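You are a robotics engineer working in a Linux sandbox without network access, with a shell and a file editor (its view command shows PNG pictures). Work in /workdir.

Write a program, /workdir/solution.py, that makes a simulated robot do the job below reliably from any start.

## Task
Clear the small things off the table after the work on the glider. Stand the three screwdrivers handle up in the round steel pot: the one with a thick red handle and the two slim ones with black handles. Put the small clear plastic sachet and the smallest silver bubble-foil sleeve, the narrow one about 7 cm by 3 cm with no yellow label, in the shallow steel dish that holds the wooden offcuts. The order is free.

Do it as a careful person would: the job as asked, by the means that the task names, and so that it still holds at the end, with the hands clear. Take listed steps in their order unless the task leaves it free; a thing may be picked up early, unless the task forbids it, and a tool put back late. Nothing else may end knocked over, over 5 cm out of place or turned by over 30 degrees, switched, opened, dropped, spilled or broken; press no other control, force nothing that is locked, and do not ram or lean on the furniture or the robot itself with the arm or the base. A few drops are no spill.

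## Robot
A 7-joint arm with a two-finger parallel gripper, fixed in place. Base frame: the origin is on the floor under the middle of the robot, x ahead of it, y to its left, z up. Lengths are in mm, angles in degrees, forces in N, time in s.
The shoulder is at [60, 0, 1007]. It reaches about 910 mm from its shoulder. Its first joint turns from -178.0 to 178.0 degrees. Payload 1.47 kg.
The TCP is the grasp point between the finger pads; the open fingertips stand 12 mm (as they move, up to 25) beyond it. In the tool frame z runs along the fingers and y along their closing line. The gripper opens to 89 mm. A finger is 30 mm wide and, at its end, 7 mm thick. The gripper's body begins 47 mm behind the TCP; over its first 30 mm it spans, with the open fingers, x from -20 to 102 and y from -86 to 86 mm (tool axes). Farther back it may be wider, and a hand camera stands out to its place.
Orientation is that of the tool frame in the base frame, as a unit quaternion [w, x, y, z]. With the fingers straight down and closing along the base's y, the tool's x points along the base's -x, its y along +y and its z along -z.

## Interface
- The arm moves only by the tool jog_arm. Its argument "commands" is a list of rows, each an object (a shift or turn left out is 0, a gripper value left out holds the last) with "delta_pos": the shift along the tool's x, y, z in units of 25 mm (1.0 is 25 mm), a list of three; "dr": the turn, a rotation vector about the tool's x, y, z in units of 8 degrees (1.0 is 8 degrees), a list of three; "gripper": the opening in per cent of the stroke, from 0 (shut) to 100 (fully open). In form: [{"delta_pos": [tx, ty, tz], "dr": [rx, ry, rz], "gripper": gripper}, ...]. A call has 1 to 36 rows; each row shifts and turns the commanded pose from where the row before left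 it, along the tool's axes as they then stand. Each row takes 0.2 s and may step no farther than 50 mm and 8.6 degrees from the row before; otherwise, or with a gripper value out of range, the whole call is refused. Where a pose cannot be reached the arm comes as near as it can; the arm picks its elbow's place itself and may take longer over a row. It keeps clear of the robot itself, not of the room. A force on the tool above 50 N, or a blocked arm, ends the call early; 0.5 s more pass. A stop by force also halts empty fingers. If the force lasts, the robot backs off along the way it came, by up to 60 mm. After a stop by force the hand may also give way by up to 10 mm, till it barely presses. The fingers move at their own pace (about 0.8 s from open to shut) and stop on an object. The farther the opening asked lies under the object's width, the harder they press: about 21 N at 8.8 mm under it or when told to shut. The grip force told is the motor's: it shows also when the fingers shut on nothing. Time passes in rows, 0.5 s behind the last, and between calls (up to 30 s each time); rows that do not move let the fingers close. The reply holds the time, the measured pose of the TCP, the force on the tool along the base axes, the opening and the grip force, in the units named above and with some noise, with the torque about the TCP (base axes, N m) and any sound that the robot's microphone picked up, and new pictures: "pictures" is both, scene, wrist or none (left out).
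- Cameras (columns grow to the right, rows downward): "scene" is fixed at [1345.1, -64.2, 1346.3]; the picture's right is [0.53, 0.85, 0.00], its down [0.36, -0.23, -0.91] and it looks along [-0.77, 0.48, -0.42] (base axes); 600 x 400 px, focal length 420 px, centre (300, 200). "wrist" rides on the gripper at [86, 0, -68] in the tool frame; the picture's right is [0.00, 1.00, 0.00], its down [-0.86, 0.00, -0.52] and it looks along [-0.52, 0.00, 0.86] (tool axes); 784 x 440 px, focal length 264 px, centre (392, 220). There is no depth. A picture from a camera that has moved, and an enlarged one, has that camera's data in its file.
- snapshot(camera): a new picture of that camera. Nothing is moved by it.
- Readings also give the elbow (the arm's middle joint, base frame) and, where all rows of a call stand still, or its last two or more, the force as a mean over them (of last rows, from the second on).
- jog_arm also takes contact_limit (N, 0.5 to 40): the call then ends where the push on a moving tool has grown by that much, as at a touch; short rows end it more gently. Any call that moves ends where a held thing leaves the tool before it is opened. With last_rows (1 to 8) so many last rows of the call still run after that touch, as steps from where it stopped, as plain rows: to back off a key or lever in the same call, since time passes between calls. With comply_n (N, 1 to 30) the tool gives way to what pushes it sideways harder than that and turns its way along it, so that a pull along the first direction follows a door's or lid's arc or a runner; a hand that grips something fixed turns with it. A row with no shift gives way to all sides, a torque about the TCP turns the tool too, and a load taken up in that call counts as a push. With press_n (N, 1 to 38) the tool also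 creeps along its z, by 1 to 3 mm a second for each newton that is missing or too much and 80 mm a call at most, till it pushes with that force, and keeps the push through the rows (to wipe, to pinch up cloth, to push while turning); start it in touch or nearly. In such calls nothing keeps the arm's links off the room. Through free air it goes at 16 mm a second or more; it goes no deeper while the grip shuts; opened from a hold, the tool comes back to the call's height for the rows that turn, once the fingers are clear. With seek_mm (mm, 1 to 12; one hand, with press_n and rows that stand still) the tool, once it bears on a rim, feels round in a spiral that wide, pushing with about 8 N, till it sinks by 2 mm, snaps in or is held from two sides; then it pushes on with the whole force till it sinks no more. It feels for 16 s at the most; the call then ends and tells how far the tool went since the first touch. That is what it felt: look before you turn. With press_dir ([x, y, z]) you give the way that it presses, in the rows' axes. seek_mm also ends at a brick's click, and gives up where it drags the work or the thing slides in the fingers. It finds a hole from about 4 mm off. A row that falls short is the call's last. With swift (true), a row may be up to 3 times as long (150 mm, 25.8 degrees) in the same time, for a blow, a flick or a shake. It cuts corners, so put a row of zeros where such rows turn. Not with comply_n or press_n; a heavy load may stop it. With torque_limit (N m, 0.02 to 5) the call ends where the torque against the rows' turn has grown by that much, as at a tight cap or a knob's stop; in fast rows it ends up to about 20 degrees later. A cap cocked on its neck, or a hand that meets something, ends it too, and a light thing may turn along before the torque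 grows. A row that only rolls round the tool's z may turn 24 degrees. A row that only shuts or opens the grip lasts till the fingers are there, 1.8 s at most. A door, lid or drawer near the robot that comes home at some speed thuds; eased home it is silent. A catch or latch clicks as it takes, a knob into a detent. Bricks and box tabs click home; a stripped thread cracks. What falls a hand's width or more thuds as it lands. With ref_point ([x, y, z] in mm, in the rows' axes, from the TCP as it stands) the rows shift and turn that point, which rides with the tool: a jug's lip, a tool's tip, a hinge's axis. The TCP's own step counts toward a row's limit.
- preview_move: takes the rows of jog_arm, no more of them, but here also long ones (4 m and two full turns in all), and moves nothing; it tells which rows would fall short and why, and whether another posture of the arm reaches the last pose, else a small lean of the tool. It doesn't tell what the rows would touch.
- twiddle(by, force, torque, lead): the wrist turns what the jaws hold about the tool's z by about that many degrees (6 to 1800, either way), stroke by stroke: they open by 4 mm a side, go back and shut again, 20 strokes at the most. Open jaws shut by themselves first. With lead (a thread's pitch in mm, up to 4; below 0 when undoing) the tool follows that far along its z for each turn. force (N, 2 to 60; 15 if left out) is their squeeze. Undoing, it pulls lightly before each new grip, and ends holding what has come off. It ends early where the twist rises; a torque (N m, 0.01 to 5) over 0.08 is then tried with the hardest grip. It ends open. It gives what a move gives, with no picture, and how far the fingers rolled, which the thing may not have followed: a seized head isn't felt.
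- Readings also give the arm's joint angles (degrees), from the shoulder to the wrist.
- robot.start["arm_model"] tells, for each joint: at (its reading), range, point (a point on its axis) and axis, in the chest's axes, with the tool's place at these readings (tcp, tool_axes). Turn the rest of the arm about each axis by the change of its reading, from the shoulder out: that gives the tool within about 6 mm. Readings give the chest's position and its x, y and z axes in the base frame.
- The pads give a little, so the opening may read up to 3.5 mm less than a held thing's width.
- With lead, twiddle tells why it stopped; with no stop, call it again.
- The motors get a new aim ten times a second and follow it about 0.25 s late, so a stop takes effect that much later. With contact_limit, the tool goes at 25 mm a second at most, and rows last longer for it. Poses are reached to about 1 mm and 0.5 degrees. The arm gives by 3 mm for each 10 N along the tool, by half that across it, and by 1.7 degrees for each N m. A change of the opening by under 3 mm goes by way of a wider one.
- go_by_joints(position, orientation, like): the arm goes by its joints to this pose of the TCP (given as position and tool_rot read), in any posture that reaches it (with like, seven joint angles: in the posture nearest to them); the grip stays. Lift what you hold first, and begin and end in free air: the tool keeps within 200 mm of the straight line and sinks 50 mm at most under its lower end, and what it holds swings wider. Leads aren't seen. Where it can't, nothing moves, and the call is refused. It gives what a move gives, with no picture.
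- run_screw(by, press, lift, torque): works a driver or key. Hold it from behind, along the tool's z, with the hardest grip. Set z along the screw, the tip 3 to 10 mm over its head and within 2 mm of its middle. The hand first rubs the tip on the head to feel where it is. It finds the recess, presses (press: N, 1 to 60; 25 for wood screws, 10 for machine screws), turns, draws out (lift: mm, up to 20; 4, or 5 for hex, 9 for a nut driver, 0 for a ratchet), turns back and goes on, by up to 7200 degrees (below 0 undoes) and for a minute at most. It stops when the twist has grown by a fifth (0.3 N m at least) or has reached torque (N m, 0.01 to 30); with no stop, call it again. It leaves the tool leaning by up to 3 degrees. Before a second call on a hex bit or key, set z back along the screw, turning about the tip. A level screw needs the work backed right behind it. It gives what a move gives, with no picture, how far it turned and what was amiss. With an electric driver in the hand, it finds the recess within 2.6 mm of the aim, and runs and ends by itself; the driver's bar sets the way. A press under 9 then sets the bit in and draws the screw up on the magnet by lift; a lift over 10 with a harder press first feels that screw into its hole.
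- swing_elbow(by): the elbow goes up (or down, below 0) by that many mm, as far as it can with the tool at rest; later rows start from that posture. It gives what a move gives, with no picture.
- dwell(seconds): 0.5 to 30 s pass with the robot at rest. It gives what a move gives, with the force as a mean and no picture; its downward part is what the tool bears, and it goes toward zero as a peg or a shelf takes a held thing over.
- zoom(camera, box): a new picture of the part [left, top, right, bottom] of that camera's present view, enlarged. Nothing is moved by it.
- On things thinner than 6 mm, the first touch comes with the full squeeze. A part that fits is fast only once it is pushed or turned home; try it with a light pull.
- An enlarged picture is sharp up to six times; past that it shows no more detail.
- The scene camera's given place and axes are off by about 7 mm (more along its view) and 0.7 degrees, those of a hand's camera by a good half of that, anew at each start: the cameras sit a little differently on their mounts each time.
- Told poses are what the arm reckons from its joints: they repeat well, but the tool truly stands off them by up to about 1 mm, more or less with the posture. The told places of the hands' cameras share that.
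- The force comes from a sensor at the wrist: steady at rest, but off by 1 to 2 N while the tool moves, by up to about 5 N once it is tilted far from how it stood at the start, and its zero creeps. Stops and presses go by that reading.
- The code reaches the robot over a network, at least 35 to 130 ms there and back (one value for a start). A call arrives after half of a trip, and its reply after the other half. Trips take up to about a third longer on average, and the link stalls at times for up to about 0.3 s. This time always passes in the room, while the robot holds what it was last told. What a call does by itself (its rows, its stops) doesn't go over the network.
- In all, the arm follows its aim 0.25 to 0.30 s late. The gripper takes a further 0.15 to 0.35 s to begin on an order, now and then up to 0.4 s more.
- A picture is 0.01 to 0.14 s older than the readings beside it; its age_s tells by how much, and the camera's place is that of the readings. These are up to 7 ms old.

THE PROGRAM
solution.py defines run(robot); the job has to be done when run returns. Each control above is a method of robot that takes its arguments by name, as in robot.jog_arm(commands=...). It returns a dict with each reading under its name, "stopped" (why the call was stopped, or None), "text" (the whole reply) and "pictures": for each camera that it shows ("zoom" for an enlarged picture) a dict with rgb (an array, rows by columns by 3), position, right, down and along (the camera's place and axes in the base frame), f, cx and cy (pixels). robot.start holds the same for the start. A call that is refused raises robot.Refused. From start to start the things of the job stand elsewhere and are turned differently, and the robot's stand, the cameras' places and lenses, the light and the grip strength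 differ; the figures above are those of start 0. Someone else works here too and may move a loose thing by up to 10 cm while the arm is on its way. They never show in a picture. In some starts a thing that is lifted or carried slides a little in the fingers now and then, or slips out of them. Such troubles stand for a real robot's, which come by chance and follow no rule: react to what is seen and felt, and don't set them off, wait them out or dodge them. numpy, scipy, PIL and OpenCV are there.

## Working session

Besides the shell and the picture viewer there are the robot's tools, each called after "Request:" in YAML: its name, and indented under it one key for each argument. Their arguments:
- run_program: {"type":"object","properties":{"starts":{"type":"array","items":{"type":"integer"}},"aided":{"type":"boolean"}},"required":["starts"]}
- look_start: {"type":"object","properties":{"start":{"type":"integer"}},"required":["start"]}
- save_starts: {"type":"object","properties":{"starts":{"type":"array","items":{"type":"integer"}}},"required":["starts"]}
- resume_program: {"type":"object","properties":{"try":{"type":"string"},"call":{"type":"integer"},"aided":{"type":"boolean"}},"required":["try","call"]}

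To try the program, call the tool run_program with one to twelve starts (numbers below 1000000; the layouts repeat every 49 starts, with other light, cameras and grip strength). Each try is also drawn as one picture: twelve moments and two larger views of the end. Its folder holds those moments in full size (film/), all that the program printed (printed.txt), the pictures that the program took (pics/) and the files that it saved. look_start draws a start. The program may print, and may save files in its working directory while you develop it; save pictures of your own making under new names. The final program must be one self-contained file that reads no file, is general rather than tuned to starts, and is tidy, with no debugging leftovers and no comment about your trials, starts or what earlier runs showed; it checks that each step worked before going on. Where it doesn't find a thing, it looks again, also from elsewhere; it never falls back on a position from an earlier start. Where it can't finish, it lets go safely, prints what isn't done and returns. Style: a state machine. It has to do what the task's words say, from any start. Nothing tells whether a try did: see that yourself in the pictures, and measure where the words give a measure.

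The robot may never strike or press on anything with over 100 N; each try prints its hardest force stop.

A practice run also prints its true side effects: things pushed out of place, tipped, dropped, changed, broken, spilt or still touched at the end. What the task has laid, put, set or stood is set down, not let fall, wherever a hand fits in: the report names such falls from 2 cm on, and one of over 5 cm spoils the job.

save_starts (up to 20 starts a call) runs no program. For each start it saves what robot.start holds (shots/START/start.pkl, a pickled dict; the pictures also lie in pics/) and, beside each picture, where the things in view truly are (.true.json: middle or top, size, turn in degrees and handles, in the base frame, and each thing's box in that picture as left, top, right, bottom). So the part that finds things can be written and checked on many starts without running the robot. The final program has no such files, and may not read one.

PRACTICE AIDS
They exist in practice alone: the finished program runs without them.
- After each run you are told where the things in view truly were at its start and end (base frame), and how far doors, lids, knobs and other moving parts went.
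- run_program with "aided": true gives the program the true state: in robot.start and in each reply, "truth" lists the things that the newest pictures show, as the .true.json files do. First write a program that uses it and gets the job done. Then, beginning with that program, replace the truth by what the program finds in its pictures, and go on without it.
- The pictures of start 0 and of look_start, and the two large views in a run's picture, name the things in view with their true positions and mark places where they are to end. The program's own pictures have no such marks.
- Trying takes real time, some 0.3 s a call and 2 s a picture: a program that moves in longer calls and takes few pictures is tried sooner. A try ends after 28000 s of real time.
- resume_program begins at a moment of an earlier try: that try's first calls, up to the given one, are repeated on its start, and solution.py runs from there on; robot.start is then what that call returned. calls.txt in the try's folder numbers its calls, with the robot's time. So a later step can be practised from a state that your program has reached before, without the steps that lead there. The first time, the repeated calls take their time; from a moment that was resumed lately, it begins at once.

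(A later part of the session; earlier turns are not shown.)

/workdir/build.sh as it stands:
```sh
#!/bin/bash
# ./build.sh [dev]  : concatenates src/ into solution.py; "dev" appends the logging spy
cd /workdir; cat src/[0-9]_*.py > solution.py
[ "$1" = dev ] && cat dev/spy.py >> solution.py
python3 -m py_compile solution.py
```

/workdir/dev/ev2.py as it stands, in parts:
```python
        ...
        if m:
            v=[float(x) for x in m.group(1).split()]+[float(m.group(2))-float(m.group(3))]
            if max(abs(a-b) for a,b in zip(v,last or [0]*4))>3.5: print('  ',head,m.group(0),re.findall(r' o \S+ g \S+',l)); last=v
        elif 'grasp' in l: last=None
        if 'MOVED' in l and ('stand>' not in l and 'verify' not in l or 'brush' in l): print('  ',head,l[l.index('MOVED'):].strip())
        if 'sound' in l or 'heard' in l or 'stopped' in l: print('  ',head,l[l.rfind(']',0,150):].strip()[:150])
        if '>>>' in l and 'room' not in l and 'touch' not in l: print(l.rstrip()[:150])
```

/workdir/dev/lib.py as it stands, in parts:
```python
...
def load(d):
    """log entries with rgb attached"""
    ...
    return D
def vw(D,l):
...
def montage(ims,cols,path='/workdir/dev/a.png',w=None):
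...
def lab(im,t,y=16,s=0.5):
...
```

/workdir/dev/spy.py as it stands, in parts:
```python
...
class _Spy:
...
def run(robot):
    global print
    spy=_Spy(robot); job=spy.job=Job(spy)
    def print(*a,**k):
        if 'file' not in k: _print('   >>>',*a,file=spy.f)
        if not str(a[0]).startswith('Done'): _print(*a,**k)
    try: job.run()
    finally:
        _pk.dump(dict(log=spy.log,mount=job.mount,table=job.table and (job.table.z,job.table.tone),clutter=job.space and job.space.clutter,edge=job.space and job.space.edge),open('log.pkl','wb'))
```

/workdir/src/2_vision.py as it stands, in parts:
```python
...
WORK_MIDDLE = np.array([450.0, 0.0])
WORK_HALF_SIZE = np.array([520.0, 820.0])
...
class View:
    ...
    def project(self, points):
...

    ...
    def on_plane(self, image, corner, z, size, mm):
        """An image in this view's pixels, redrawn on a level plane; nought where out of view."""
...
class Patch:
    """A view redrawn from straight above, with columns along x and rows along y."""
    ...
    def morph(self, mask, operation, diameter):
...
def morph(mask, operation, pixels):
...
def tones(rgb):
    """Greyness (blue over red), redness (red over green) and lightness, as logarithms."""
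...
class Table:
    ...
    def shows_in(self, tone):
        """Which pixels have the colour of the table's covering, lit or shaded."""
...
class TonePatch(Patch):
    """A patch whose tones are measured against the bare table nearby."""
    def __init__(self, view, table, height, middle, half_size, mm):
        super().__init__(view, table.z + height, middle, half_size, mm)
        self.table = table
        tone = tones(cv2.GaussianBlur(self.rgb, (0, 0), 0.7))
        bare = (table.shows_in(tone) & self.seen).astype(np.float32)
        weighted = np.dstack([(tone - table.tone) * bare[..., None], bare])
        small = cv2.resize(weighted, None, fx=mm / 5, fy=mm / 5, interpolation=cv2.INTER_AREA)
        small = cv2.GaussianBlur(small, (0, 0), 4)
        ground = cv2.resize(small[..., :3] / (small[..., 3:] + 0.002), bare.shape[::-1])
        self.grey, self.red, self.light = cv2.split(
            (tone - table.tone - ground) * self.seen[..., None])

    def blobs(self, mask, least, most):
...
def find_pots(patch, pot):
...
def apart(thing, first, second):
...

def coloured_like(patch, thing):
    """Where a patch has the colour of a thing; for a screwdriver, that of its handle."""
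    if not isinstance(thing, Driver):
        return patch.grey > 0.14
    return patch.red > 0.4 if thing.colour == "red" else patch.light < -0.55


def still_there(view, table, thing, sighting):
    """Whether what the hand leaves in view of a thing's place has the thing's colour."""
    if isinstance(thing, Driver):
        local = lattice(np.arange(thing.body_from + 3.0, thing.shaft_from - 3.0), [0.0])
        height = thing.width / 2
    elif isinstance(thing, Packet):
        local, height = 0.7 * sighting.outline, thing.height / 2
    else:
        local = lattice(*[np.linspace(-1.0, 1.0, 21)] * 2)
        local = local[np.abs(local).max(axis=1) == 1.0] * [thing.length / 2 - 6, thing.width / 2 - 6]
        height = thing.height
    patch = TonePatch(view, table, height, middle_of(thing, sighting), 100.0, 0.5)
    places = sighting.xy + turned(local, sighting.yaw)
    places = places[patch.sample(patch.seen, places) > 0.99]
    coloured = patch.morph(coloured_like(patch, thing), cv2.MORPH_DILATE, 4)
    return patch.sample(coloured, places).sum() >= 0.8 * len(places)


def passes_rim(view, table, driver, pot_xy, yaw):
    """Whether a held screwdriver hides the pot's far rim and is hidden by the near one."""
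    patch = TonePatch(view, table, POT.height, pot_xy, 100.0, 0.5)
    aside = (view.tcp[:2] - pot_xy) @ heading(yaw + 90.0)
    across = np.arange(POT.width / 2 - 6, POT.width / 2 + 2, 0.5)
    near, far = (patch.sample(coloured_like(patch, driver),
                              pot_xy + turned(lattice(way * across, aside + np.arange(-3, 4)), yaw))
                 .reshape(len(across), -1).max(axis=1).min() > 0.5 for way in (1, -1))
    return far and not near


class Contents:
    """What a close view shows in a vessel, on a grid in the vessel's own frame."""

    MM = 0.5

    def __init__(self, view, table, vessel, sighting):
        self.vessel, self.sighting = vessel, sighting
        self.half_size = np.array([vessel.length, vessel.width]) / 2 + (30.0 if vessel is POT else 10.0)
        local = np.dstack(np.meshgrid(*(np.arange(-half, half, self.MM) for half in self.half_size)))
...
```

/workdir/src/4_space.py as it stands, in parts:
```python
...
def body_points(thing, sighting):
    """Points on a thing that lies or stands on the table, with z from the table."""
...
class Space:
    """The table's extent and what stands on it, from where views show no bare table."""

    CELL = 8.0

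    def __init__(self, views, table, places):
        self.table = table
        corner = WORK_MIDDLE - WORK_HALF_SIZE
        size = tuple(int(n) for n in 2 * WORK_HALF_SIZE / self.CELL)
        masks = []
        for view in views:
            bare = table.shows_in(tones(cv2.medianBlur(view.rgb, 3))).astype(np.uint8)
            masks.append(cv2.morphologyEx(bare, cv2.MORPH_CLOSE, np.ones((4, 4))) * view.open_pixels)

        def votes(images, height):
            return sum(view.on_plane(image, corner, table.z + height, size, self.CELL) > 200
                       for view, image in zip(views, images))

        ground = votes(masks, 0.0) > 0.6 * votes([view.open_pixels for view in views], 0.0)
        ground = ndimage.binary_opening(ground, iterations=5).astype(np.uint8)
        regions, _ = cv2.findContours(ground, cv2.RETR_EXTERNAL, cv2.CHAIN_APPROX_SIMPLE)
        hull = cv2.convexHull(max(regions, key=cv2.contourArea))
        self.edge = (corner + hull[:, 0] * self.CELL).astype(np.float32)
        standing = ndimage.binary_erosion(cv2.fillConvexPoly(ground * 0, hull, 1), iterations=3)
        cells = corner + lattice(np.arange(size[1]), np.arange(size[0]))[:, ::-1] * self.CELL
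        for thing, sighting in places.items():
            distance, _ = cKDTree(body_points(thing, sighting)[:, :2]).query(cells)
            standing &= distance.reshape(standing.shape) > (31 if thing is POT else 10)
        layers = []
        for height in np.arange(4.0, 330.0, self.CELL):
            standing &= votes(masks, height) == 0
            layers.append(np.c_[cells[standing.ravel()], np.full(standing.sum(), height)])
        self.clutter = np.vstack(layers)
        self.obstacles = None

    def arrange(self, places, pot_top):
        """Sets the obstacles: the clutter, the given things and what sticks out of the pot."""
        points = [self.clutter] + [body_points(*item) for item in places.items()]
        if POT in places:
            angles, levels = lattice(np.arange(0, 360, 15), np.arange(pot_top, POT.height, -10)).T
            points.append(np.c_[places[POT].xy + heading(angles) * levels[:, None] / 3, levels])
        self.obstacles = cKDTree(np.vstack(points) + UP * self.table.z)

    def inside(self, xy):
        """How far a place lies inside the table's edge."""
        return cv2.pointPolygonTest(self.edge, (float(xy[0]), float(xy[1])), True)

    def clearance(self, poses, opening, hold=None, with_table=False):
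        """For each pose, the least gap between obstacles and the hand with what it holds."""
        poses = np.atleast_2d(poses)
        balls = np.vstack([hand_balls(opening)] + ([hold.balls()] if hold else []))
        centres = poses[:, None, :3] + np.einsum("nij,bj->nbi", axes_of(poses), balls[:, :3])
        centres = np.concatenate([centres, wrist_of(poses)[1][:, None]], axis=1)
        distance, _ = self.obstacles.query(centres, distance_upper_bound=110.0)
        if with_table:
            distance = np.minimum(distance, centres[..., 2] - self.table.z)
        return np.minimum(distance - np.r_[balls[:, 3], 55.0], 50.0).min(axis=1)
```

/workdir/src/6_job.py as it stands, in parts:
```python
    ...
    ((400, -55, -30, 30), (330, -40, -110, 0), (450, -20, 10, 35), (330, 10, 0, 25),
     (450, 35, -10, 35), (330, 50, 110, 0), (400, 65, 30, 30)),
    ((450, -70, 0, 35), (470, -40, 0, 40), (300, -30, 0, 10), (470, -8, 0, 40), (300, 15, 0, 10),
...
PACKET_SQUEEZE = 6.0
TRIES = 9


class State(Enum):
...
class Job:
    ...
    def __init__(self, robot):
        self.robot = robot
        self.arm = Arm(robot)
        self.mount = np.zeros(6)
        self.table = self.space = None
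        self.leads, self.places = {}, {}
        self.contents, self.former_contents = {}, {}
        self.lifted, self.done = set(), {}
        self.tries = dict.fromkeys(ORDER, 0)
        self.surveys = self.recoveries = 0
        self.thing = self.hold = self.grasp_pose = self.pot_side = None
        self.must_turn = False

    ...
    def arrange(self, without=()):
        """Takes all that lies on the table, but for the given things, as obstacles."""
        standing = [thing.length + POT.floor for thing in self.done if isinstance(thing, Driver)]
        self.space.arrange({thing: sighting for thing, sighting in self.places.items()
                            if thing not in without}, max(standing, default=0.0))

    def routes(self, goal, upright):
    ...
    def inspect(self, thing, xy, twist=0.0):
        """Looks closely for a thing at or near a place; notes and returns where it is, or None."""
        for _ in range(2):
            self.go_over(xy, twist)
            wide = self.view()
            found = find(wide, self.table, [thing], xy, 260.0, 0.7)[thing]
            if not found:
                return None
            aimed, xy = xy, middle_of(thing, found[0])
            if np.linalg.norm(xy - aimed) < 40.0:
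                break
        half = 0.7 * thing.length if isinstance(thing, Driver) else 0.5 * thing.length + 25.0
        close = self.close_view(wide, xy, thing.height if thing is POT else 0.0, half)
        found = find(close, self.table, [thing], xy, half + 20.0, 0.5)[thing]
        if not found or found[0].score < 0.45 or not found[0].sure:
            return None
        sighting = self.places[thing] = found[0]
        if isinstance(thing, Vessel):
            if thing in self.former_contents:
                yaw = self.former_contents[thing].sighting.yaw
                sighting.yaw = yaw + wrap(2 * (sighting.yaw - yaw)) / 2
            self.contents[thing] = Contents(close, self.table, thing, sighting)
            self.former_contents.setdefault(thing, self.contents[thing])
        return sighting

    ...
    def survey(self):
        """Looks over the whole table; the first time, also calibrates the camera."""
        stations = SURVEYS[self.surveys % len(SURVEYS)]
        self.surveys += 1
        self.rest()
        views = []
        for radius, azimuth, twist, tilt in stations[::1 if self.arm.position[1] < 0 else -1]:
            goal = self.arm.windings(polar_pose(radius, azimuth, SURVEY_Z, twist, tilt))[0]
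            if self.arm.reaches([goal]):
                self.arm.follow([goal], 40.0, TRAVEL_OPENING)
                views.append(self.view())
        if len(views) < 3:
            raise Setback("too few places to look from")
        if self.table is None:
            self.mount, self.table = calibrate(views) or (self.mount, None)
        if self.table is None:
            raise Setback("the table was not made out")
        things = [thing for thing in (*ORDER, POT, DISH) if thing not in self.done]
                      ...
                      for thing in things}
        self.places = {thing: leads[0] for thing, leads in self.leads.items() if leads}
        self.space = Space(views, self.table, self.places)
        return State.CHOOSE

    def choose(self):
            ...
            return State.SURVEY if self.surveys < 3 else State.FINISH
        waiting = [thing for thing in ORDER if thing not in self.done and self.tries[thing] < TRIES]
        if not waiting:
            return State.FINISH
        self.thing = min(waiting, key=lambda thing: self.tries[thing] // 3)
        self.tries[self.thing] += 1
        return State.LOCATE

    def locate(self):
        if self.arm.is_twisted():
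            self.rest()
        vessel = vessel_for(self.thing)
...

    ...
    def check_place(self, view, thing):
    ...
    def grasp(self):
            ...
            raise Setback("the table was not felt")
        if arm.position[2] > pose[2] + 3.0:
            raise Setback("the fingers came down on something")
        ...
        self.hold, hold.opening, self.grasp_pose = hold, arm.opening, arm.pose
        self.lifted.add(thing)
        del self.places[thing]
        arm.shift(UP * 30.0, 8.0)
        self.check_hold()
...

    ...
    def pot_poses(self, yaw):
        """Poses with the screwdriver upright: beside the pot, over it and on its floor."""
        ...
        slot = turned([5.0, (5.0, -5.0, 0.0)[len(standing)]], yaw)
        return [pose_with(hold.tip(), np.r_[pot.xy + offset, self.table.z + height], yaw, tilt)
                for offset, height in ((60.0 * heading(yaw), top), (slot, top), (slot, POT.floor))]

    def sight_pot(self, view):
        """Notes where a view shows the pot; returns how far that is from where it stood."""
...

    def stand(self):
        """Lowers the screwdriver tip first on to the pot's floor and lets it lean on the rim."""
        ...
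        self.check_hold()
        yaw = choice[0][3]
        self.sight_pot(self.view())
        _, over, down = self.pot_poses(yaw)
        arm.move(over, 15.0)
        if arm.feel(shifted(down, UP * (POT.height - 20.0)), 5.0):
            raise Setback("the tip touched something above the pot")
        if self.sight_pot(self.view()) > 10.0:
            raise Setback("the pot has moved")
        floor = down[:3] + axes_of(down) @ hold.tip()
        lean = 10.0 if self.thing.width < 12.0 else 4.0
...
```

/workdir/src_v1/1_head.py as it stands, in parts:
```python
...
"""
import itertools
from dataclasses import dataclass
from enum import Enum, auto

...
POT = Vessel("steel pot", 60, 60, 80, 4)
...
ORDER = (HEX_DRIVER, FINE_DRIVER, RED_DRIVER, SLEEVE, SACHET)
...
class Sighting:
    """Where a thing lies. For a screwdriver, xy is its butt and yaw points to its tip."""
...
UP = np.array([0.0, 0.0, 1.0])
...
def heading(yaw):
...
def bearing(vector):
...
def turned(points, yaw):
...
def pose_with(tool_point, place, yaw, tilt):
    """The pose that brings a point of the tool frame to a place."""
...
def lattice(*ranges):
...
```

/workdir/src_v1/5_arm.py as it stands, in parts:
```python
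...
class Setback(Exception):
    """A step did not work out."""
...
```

```bash
cd /workdir && python3 dev/ev2.py '009*' | cut -c1-150 | grep -v ">>> .*stopped"; cd dev; cat > cl.py <<'E'
from lib import *
out=[]
for d in sorted(glob.glob('/workdir/runs/'+sys.argv[1])):
    D=load(d); V=[vw(D,l) for l in D['log'] if l['where']=='survey>view'][:7]
    P=[Patch(v,D['table'].z,WORK_MIDDLE,WORK_HALF_SIZE,3) for v in V]
    A=np.array([np.where(p.seen[...,None],p.rgb,np.nan) for p in P])
    import warnings; warnings.simplefilter('ignore')
    im=np.nan_to_num(np.nanmedian(A,0)).astype('u1')[:,:,::-1].copy(); c=WORK_MIDDLE-WORK_HALF_SIZE
    for p in D['clutter']:
        col=cv2.applyColorMap(np.array([[min(255,p[2]*255/200)]],'u1'),cv2.COLORMAP_JET)[0,0].tolist()
        cv2.circle(im,tuple(((p[:2]-c)/3).astype(int).tolist()),1,col,-1)
    cv2.polylines(im,[((D['edge']-c)/3).astype('i4')],True,(255,255,255))
    out.append(lab(im,d[-7:]))
montage(out,6)
E
python3 cl.py '009*'; grep -A6 -m1 "no way" ../runs/009_start11/trace.txt | cut -c1-200
```

```text
== 009_start9
   41 t64 grasp>shift>move HELD [-21 -4 21] tilt 120/0 [' o 0.0 g 18.6']
   41 t64 grasp>shift>move ] stopped in row 6: the held thing left the tool; the commanded pose is now the measured one   HELD [-21 -4 21] tilt 120/0
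   58 t86 grasp>shift>move HELD [1 2 -1] tilt 119/0 [' o 8.8 g 22.8']
   60 t91 stand>travel HELD [111 -9 100] tilt 120/85 [' o 0.0 g 18.4']
   60 t91 stand>travel ] stopped in row 22: the held thing left the tool; the commanded pose is now the measured one   HELD [111 -9 100] tilt 120/85
   80 t119 grasp>shift>move HELD [-1 -0 -1] tilt 120/0 [' o 8.8 g 22.7']
   134 t201 turn>set_down>travel HELD [3 -9 24] tilt 0/0 [' o 0.0 g 15.8']
   134 t201 turn>set_down>travel ] stopped in row 14: the held thing left the tool; the commanded pose is now the measured one   HELD [3 -9 24] tilt 0
   155 t234 stand>travel HELD [-2 0 5] tilt 69/67 [' o 17.8 g 23.1']
   194 t297 lay>travel HELD [2 -4 -1] tilt 1/0 [' o 24.5 g 10.2']
   200 t305 lay>grip MOVED padded propeller sleeve [0 -1 -6] tilt 0
   219 t330 grasp>grip MOVED small spares sachet [0 4 0] tilt 0
   220 t331 grasp>shift>move HELD [4 -3 -1] tilt 1/1 [' o 33.2 g 21.1']
   228 t347 lay>grip MOVED small spares sachet [2 0 -6] tilt 0
   248 t376 grasp>shift>move HELD [-2 0 -0] tilt 120/0 [' o 8.8 g 22.7']
   250 t380 stand>travel HELD [-1 -1 2] tilt 90/90 [' o 8.8 g 22.9']
   >>> stand: the pot no longer shows in its place
   260 t399 recover>set_down>travel HELD [-2 1 -0] tilt 120/0 [' o 8.8 g 23.3']
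   286 t433 grasp>shift>move HELD [-0 0 -1] tilt 120/0 [' o 8.8 g 22.5']
   307 t462 grasp>shift>move HELD [-8 1 6] tilt 119/0 [' o 8.8 g 22.9']
   309 t468 stand>travel HELD [-10 -1 10] tilt 83/90 [' o 8.8 g 23.2']
   315 t480 stand>feel HELD [-10 -1 9] tilt 89/80 [' o 8.8 g 22.8']
   >>> Done: the all-black screwdriver is in the steel pot.
   >>> Done: the steel-capped black screwdriver is in the steel pot.
   >>> Done: the red screwdriver is in the steel pot.
   >>> Done: the foil sleeve is in the steel dish.
   >>> Done: the clear sachet is in the steel dish.
== 009_start10
   170 t260 lay>grip MOVED padded propeller sleeve [1 -1 -6] tilt 0
   198 t297 lay>grip MOVED small spares sachet [0 0 -6] tilt 0
   >>> Done: the all-black screwdriver is in the steel pot.
   >>> Done: the steel-capped black screwdriver is in the steel pot.
   >>> Done: the red screwdriver is in the steel pot.
   >>> Done: the foil sleeve is in the steel dish.
   >>> Done: the clear sachet is in the steel dish.
== 009_start11
   >>> stand: the handle does not pass through the pot's mouth
   166 t276 stand>travel HELD [-2 -1 8] tilt 96/90 [' o 18.2 g 28.3']
   210 t343 lay>grip MOVED padded propeller sleeve [0 -1 -6] tilt 0
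   >>> approach: no way to grasp the clear sachet
   >>> approach: no way to grasp the clear sachet
   >>> approach: no way to grasp the clear sachet
   >>> approach: no way to grasp the clear sachet
   >>> approach: no way to grasp the clear sachet
   >>> approach: no way to grasp the clear sachet
   >>> approach: no way to grasp the clear sachet
   >>> approach: no way to grasp the clear sachet
   >>> approach: no way to grasp the clear sachet
   >>> Done: the all-black screwdriver is in the steel pot.
   >>> Done: the steel-capped black screwdriver is in the steel pot.
   >>> Done: the red screwdriver is in the steel pot.
   >>> Done: the foil sleeve is in the steel dish.
   >>> Not done: the clear sachet was not seen in the steel dish.
== 009_start12
   111 t171 grasp>shift>move HELD [7 -0 -1] tilt 1/0 [' o 18.0 g 27.5']
   126 t194 approach>travel MOVED flat screwdriver [63 -3 0] tilt 0
   >>> approach: the red screwdriver no longer shows in its place
   187 t279 grasp>shift>move HELD [1 4 -1] tilt 1/0 [' o 24.5 g 7.6']
   195 t291 lay>grip MOVED padded propeller sleeve [2 1 -6] tilt 0
   >>> approach: no way to grasp the clear sachet
   >>> approach: no way to grasp the clear sachet
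   >>> approach: no way to grasp the clear sachet
   >>> approach: no way to grasp the clear sachet
   >>> approach: no way to grasp the clear sachet
   >>> approach: no way to grasp the clear sachet
   >>> approach: no way to grasp the clear sachet
   >>> approach: no way to grasp the clear sachet
   >>> approach: no way to grasp the clear sachet
   >>> Done: the all-black screwdriver is in the steel pot.
   >>> Done: the steel-capped black screwdriver is in the steel pot.
   >>> Done: the red screwdriver is in the steel pot.
   >>> Done: the foil sleeve is in the steel dish.
   >>> Not done: the clear sachet was not seen in the steel dish.
== 009_start18
   75 t119 grasp>shift>move HELD [4 -0 -0] tilt 2/0 [' o 8.3 g 28.0']
   98 t160 stand>travel HELD [-0 0 4] tilt 75/74 [' o 8.3 g 27.8']
   171 t276 lay>feel HELD [-4 3 2] tilt 6/0 [' o 24.3 g 7.2']
   174 t280 lay>grip MOVED padded propeller sleeve [0 2 -6] tilt 0
   194 t308 grasp>shift>move HELD [4 0 1] tilt 0/0 [' o 28.8 g 13.2']
   202 t321 lay>grip MOVED small spares sachet [-1 1 -6] tilt 0
   >>> Done: the all-black screwdriver is in the steel pot.
   >>> Done: the steel-capped black screwdriver is in the steel pot.
   >>> Done: the red screwdriver is in the steel pot.
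   >>> Done: the foil sleeve is in the steel dish.
   >>> Done: the clear sachet is in the steel dish.
== 009_start25
   149 t238 lay>feel HELD [-4 -2 1] tilt 1/0 [' o 24.5 g 10.4']
   152 t241 lay>grip MOVED padded propeller sleeve [0 -2 -5] tilt 0
   180 t285 lay>grip MOVED padded propeller sleeve [-4 2 0] tilt 0 MOVED parts dish [-5 3 0] tilt 0
   >>> Done: the all-black screwdriver is in the steel pot.
   >>> Done: the steel-capped black screwdriver is in the steel pot.
   >>> Done: the red screwdriver is in the steel pot.
   >>> Done: the foil sleeve is in the steel dish.
   >>> Done: the clear sachet is in the steel dish.
   >>> approach: no way to grasp the clear sachet
220 t356 recover>grip [102.7 328.2 1015.5 82.4 25.3] o 59.7 g 0.1 F [-0.7 -0.7 0.4] q [77 -51 5 158 6 48 -5]   
221 t358 recover>shift>move [102.0 328.3 1055.1 82.4 25.3] o 59.7 g 0.1 F [-0.8 -0.3 0.2] q [77 -51 4 151 5 54 -4]   
223 t360 locate>seek>inspect>go_over>travel [103.1 328.4 1014.6 82.5 24.9] o 59.7 g 0.0 F [-0.3 -0.5 0.6] q [77 -50 5 158 6 48 -4]   
224   PIC locate>seek>inspect>view 
225   PIC locate>seek>inspect>close_view 
   >>> approach: no way to grasp the clear sachet
```

View /workdir/dev/a.png

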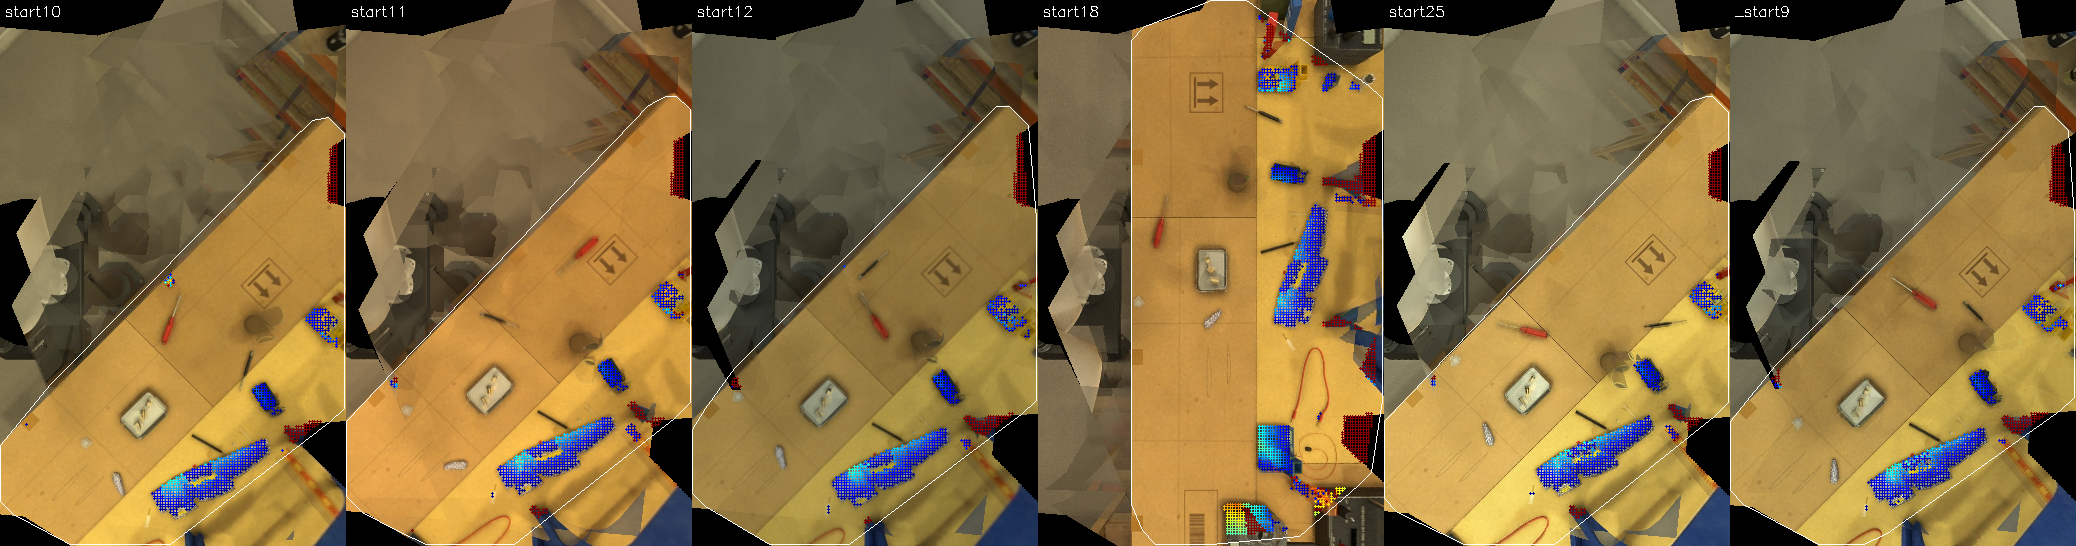

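```bash
cd /workdir/dev; grep -B2 "pot no longer" ../runs/009_start9/trace.txt | cut -c1-170; grep -B3 "does not pass" ../runs/009_start11/trace.txt | cut -c1-170; cat > pk.py <<'E'
from lib import *
# pk.py cols width run:n,n ...
ims=[]
for a in sys.argv[3:]:
    r,ns=a.split(':'); D=load('/workdir/runs/'+r.replace('s','_start'))
    for n in ns.split(','):
        l=min(D['log'],key=lambda l:abs(l['n']-int(n)-.1)); ims.append(lab(cv2.imread(l['file']),f"{r} #{l['n']} {l['where'][-25:]}",26,0.8))
montage(ims,int(sys.argv[1]),w=int(sys.argv[2]))
E
n=$(grep -B1 "does not pass" ../runs/009_start11/trace.txt | head -1 | cut -d' ' -f1); python3 pk.py 3 640 009s9:251,310,313,316,322 009s11:$n
```

```text
253 t389 stand>feel [767.7 220.8 966.0 129.4 -59.9] o 8.8 g 22.7 F [1.2 1.8 0.8] q [36 54 -7 55 -57 73 -78]    HELD [-2 -0 2] tilt 90/90
254   PIC stand>view  HELD [-2 -0 2] tilt 90/90
   >>> stand: the pot no longer shows in its place
83 t135 stand>feel [620.5 223.3 921.5 130.5 -49.7] o 8.2 g 28.3 F [-0.2 -0.5 0.2] q [79 39 -53 102 -26 50 -80]    HELD [-2 -0 0] tilt 81/80
84 t138 stand>feel [621.3 222.4 912.8 130.1 -50.1] o 8.2 g 28.0 F [-0.3 -0.2 1.2] q [79 40 -53 101 -26 50 -79] TOUCH   HELD [-1 0 0] tilt 82/80
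85   PIC stand>view  HELD [-1 0 0] tilt 82/80
   >>> stand: the handle does not pass through the pot's mouth
```

View /workdir/dev/a.png

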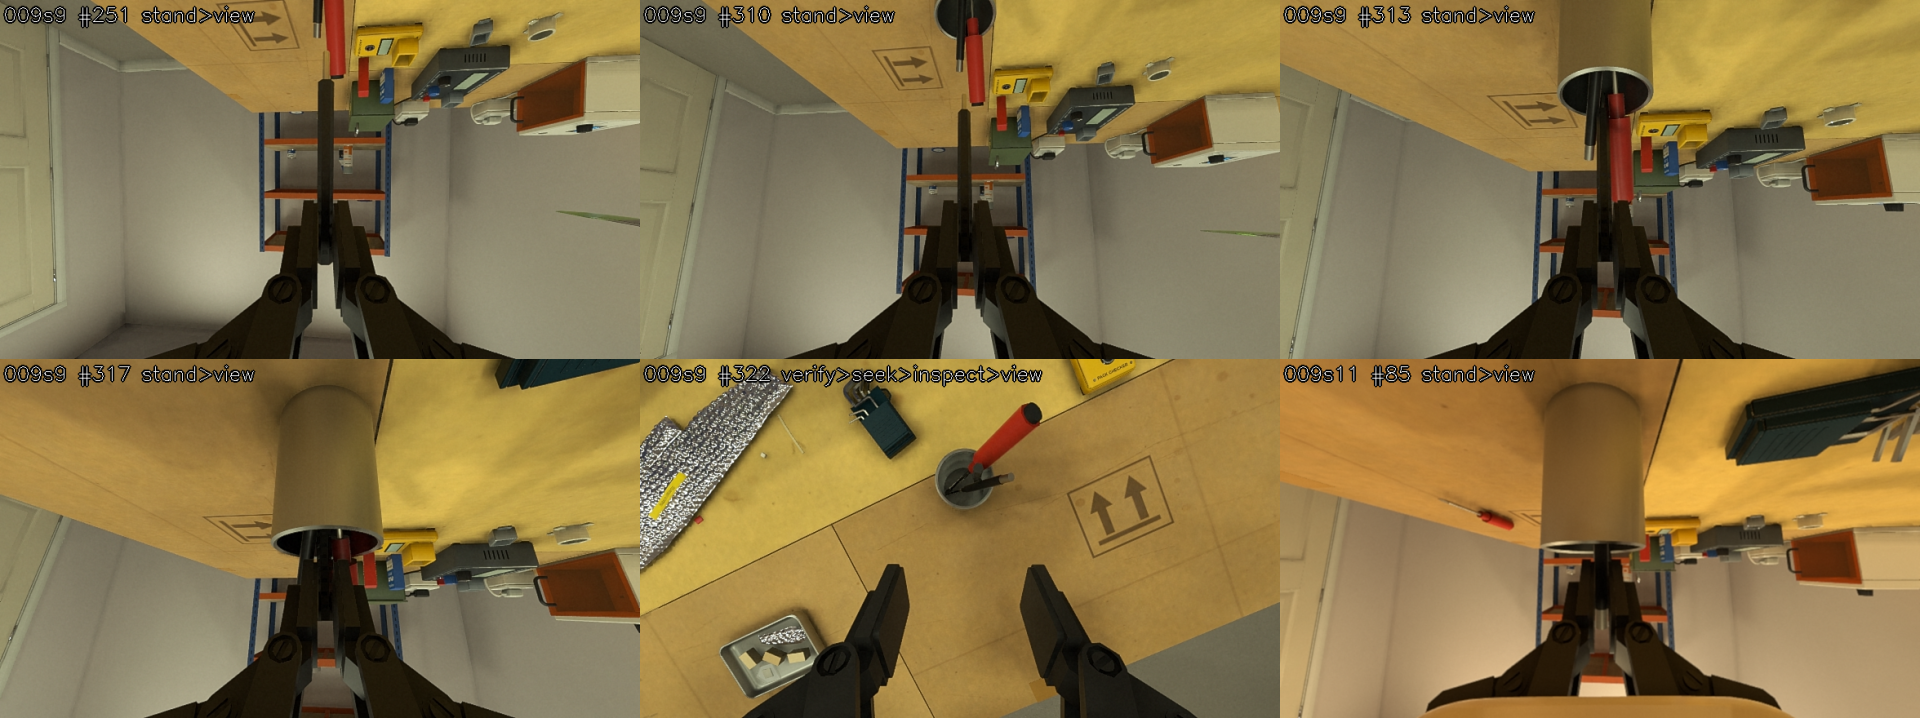

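```bash
cd /workdir && cat > dev/ed.py <<'E'
class F:
    def __init__(s,p): s.p='/workdir/'+p; s.s=open(s.p).read()
    def __enter__(s): return s
    def __exit__(s,t,*a):
        if t is None: open(s.p,'w').write(s.s)
    def rep(s,a,b):
        assert s.s.count(a)==1,(s.s.count(a),a); s.s=s.s.replace(a,b)
    def between(s,a,b,new):
        assert s.s.count(a)==1,(s.s.count(a),a); i=s.s.index(a); j=s.s.index(b,i); s.s=s.s[:i]+new+s.s[j:]
E
cd dev; python3 - <<'E'
from ed import F
with F('src/2_vision.py') as f:
    f.rep('''        self.grey, self.red, self.light = cv2.split(
            (tone - table.tone - ground) * self.seen[..., None])
''','''        self.tone = (tone - table.tone - ground) * self.seen[..., None]
        self.grey, self.red, self.light = cv2.split(self.tone)
''')
    f.between("def coloured_like(","def still_there(",'''def coloured_like(tone, thing):
    """Where tones, measured against the table, are those of a thing or of its handle."""
    grey, red, light = cv2.split(tone)
    if not isinstance(thing, Driver):
        return grey > 0.14
    return red > 0.4 if thing.colour == "red" else light < -0.55


''')
    f.rep("patch.morph(coloured_like(patch, thing), cv2.MORPH_DILATE, 4)","patch.morph(coloured_like(patch.tone, thing), cv2.MORPH_DILATE, 4)")
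    f.between("def passes_rim(","class Contents:",'''def passes_rim(view, table, driver, pot_xy, yaw):
    """Whether a held screwdriver hides the pot's far rim but not its near wall."""
    handle = morph(coloured_like(tones(view.rgb) - table.tone, driver), cv2.MORPH_OPEN, 5)
    aside = (view.tcp[:2] - pot_xy) @ heading(yaw + 90.0) + np.arange(-3.0, 4.0)

    def hidden(along, heights):
        local = lattice([along], aside, table.z + POT.height + heights)
        pixels = view.project(np.c_[pot_xy + turned(local[:, :2], yaw), local[:, 2]])
        covered = ndimage.map_coordinates(handle, pixels.T[::-1], order=0)
        return covered.reshape(len(aside), -1).all(axis=1).any()

    return (hidden(-POT.width / 2, np.arange(-3.0, 4.0, 0.25))
            and not hidden(POT.width / 2, np.arange(-4.0, 0.0, 0.25)))


''')
with F('src/4_space.py') as f:
    f.between("    CELL = 8.0\n","    def inside(self",'''    CELL = 8.0
    CORNER = WORK_MIDDLE - WORK_HALF_SIZE
    SIZE = tuple((2 * WORK_HALF_SIZE / CELL).astype(int).tolist())
    LEVELS = np.arange(4.0, 330.0, CELL)

    def __init__(self, views, table):
        self.table = table
        bare = sum(self.shown(view, self.bare_pixels(view), 0.0) for view in views)
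        seen = sum(self.shown(view, view.open_pixels, 0.0) for view in views)
        ground = ndimage.binary_opening(bare > 0.6 * seen, iterations=5).astype(np.uint8)
        regions, _ = cv2.findContours(ground, cv2.RETR_EXTERNAL, cv2.CHAIN_APPROX_SIMPLE)
        hull = cv2.convexHull(max(regions, key=cv2.contourArea))
        self.edge = (self.CORNER + hull[:, 0] * self.CELL).astype(np.float32)
        inside = ndimage.binary_erosion(cv2.fillConvexPoly(ground * 0, hull, 1), iterations=4)
        self.cells = self.CORNER + np.dstack(np.indices(inside.shape)[::-1]) * self.CELL
        self.heights = inside * self.LEVELS[-1]
        self.obstacles = None
        for view in views:
            self.carve(view)

    def bare_pixels(self, view):
        bare = self.table.shows_in(tones(cv2.medianBlur(view.rgb, 3))).astype(np.uint8)
        return cv2.morphologyEx(bare, cv2.MORPH_CLOSE, np.ones((4, 4))) * view.open_pixels

    def shown(self, view, pixels, height):
        return view.on_plane(pixels, self.CORNER, self.table.z + height, self.SIZE, self.CELL) > 200

    def carve(self, view):
        """Cuts the clutter down to below every line of sight that ends on bare table."""
        bare = self.bare_pixels(view)
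        for level in self.LEVELS:
            self.heights[self.shown(view, bare, level) & (self.heights >= level)] = level - self.CELL

    def arrange(self, places, without, pot_top):
        """Sets the obstacles: clutter, known things not left out, and handles over the pot."""
        points = []
        for thing, sighting in places.items():
            body = body_points(thing, sighting)
            distance, _ = cKDTree(body[:, :2]).query(self.cells, distance_upper_bound=40.0)
            self.heights[distance < (31.0 if thing is POT else 10.0)] = 0.0
            if thing not in without:
                points.append(body)
        if POT in places and POT not in without:
            angles, levels = lattice(np.arange(0, 360, 15), np.arange(pot_top, POT.height, -10)).T
            points.append(np.c_[places[POT].xy + heading(angles) * levels[:, None] / 3, levels])
        points += [np.insert(self.cells[self.heights >= level], 2, level, axis=1) for level in self.LEVELS]
        self.obstacles = cKDTree(np.vstack(points) + UP * self.table.z)

''')
with F('src/6_job.py') as f:
    f.rep('''        self.space.arrange({thing: sighting for thing, sighting in self.places.items()
                            if thing not in without}, max(standing, default=0.0))
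''','''        self.space.arrange(self.places, without, max(standing, default=0.0))
''')
    f.rep("Space(views, self.table, self.places)","Space(views, self.table)")
    f.rep("(330, 50, 110, 0), (400, 65, 30, 30)),","(330, 50, 110, 0), (400, 65, 30, 30), (320, 85, -10, 15)),")
    f.rep("            wide = self.view()\n","            wide = self.view()\n            self.space.carve(wide)\n")
    f.between("        return [pose_with(hold.tip(), np.r_[pot.xy + offset","    def stand(self)",'''        return [pose_with(hold.tip(), np.r_[pot.xy + offset, self.table.z + height], yaw, tilt)
                for offset, height in ((60.0 * heading(yaw), top), (slot, top), (slot, POT.floor))]

''')
    f.rep('''        yaw = choice[0][3]
        self.sight_pot(self.view())
        _, over, down = self.pot_poses(yaw)
''','''        _, over, down = choice
        yaw = down[3]
''')
    f.rep('''        if self.sight_pot(self.view()) > 10.0:
            raise Setback("the pot has moved")
''','''        self.check_place(self.view(), POT)
''')
    f.between("        waiting = [thing for thing in ORDER","    def locate(self)",'''        waiting = [thing for thing in ORDER if thing not in self.done
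                   and self.tries[thing] < MOST_TRIES and self.misses[thing] < MOST_MISSES]
        if not waiting:
            return State.FINISH
        self.thing = min(waiting, key=lambda thing: self.misses[thing] // 4)
        self.tries[self.thing] += 1
        self.misses[self.thing] += 1
        return State.SURVEY if self.misses[self.thing] % 4 == 3 else State.LOCATE

''')
    f.rep("TRIES = 9\n","MOST_TRIES = 20\nMOST_MISSES = 8\n")
    f.rep("        self.tries = dict.fromkeys(ORDER, 0)\n","        self.tries, self.misses = Counter(), Counter()\n")
    f.rep("        self.lifted.add(thing)\n","        self.lifted.add(thing)\n        self.misses[thing] = 0\n")
with F('src/1_head.py') as f: f.rep("import itertools\n","import itertools\nfrom collections import Counter\n")
with F('src/2_vision.py') as f:
    f.rep('''    """Whether what the hand leaves in view of a thing's place has the thing's colour."""
''','''    """Whether what the hand leaves in view of a thing's place shows the thing."""
    if thing is POT:
        return any(apart(POT, seen, sighting) < 10.0 and seen.score > 0.15
                   for seen in find_pots(TonePatch(view, table, POT.height, sighting.xy, 100.0, 0.7), POT))
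''')
with F('dev/spy.py') as f: f.rep("job.space and job.space.clutter","job.space and job.space.obstacles.data-[0,0,job.table.z]")
with F('dev/ev2.py') as f:
    f.rep("'room' not in l and 'touch' not in l","'>>> Done' not in l and 'stopped' not in l")
    f.rep("if 'sound' in l or 'heard' in l or 'stopped' in l:","if ('sound' in l or 'heard' in l or 'stopped' in l) and '>>>' not in l and 'left the tool' not in l:")
    f.rep("('stand>' not in l and 'verify' not in l or 'brush' in l)","('stand>' not in l and 'verify' not in l and 'lay>' not in l or 'brush' in l or 'parts dish' in l)")
    f.rep("[float(m.group(2))-float(m.group(3))]","[(float(m.group(2))-float(m.group(3))+30)%60-30]")
E
cat > pc.py <<'E'
from lib import *
for d in sorted(glob.glob('../runs/'+sys.argv[1])):
    D=load(d); L=D['log']; o=[]
    for l in L:
        if l['where']=='stand>view' and l['hold']:
            v=vw(D,l); xy=np.array([t for t in l['truth'] if t['name']=='brush pot'][0]['centre'][:2]); th=[t for t in ORDER if t.name==l['thing']][0]
            tip=v.tcp+v.tool_axes@(l['hold']['origin']+l['hold']['axis']*th.length); yaw=bearing(v.tool_axes[:,1])+90
            if tip[2]<825: o.append('R'+''.join(str(int(passes_rim(v,Table(D['table'].z+dz,D['table'].tone),th,xy,yaw))) for dz in(-3,-2,-1,0,1,2,3)))
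            elif tip[2]<892: o.append('S'+str(int(still_there(v,D['table'],POT,Sighting(xy,0,1)))))
    print(d[-7:],round(D['table'].z,1),*o)
E
python3 pc.py '00[789]*'
```

```text
_start0 799.2 S1 R1111111 S1 R1111111 S1 R1111111
_start1 800.9 S1 R1111111 S1 R1111111 S1 R1111111
_start2 800.5 S1 R1111110 S1 R1111100 S1 R1111111
_start3 800.4 S1 R1111110 S1 R1111111 S1 R1111111
_start4 798.3 S1 R1111111 S1 R1111111 S1 R1111111
_start5 799.9 S1 R1111111 S1 R1111111 S1 R1111111
_start6 800.2 S1 R1111111 S1 R1111111 S1 R1111111
_start7 800.0 S1 R1111111 S1 R1111111 S1 R1111111
_start8 800.3 S1 R1111111 S1 R1111110 S1 R1111111
start10 800.0 S1 R1111111 S1 R1111111 S1 R1111111
start11 799.6 S1 R1111111 S1 R1111110 S1 R1111111 S1 R1111111
start12 798.7 S1 R1111111 S1 R1111111 S1 R1111111
start18 800.5 S1 R1111111 S1 R1111111 S1 R1111111
start25 799.1 S1 R1111111 S1 R1111111 S1 R1111111
_start9 799.0 S1 R1111111 S1 R1111111 S0 S1 R1111110
```

```bash
cd /workdir/dev; python3 - <<'E'
from ed import F
with F('src/2_vision.py') as f: f.rep("np.arange(-4.0, 0.0, 0.25)","np.arange(-6.0, -1.0, 0.25)")
with F('src/6_job.py') as f: f.rep("pose[2] + 3.0","pose[2] + 5.0")
E
cd ..; ./build.sh dev
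```

```text
(no output)
```

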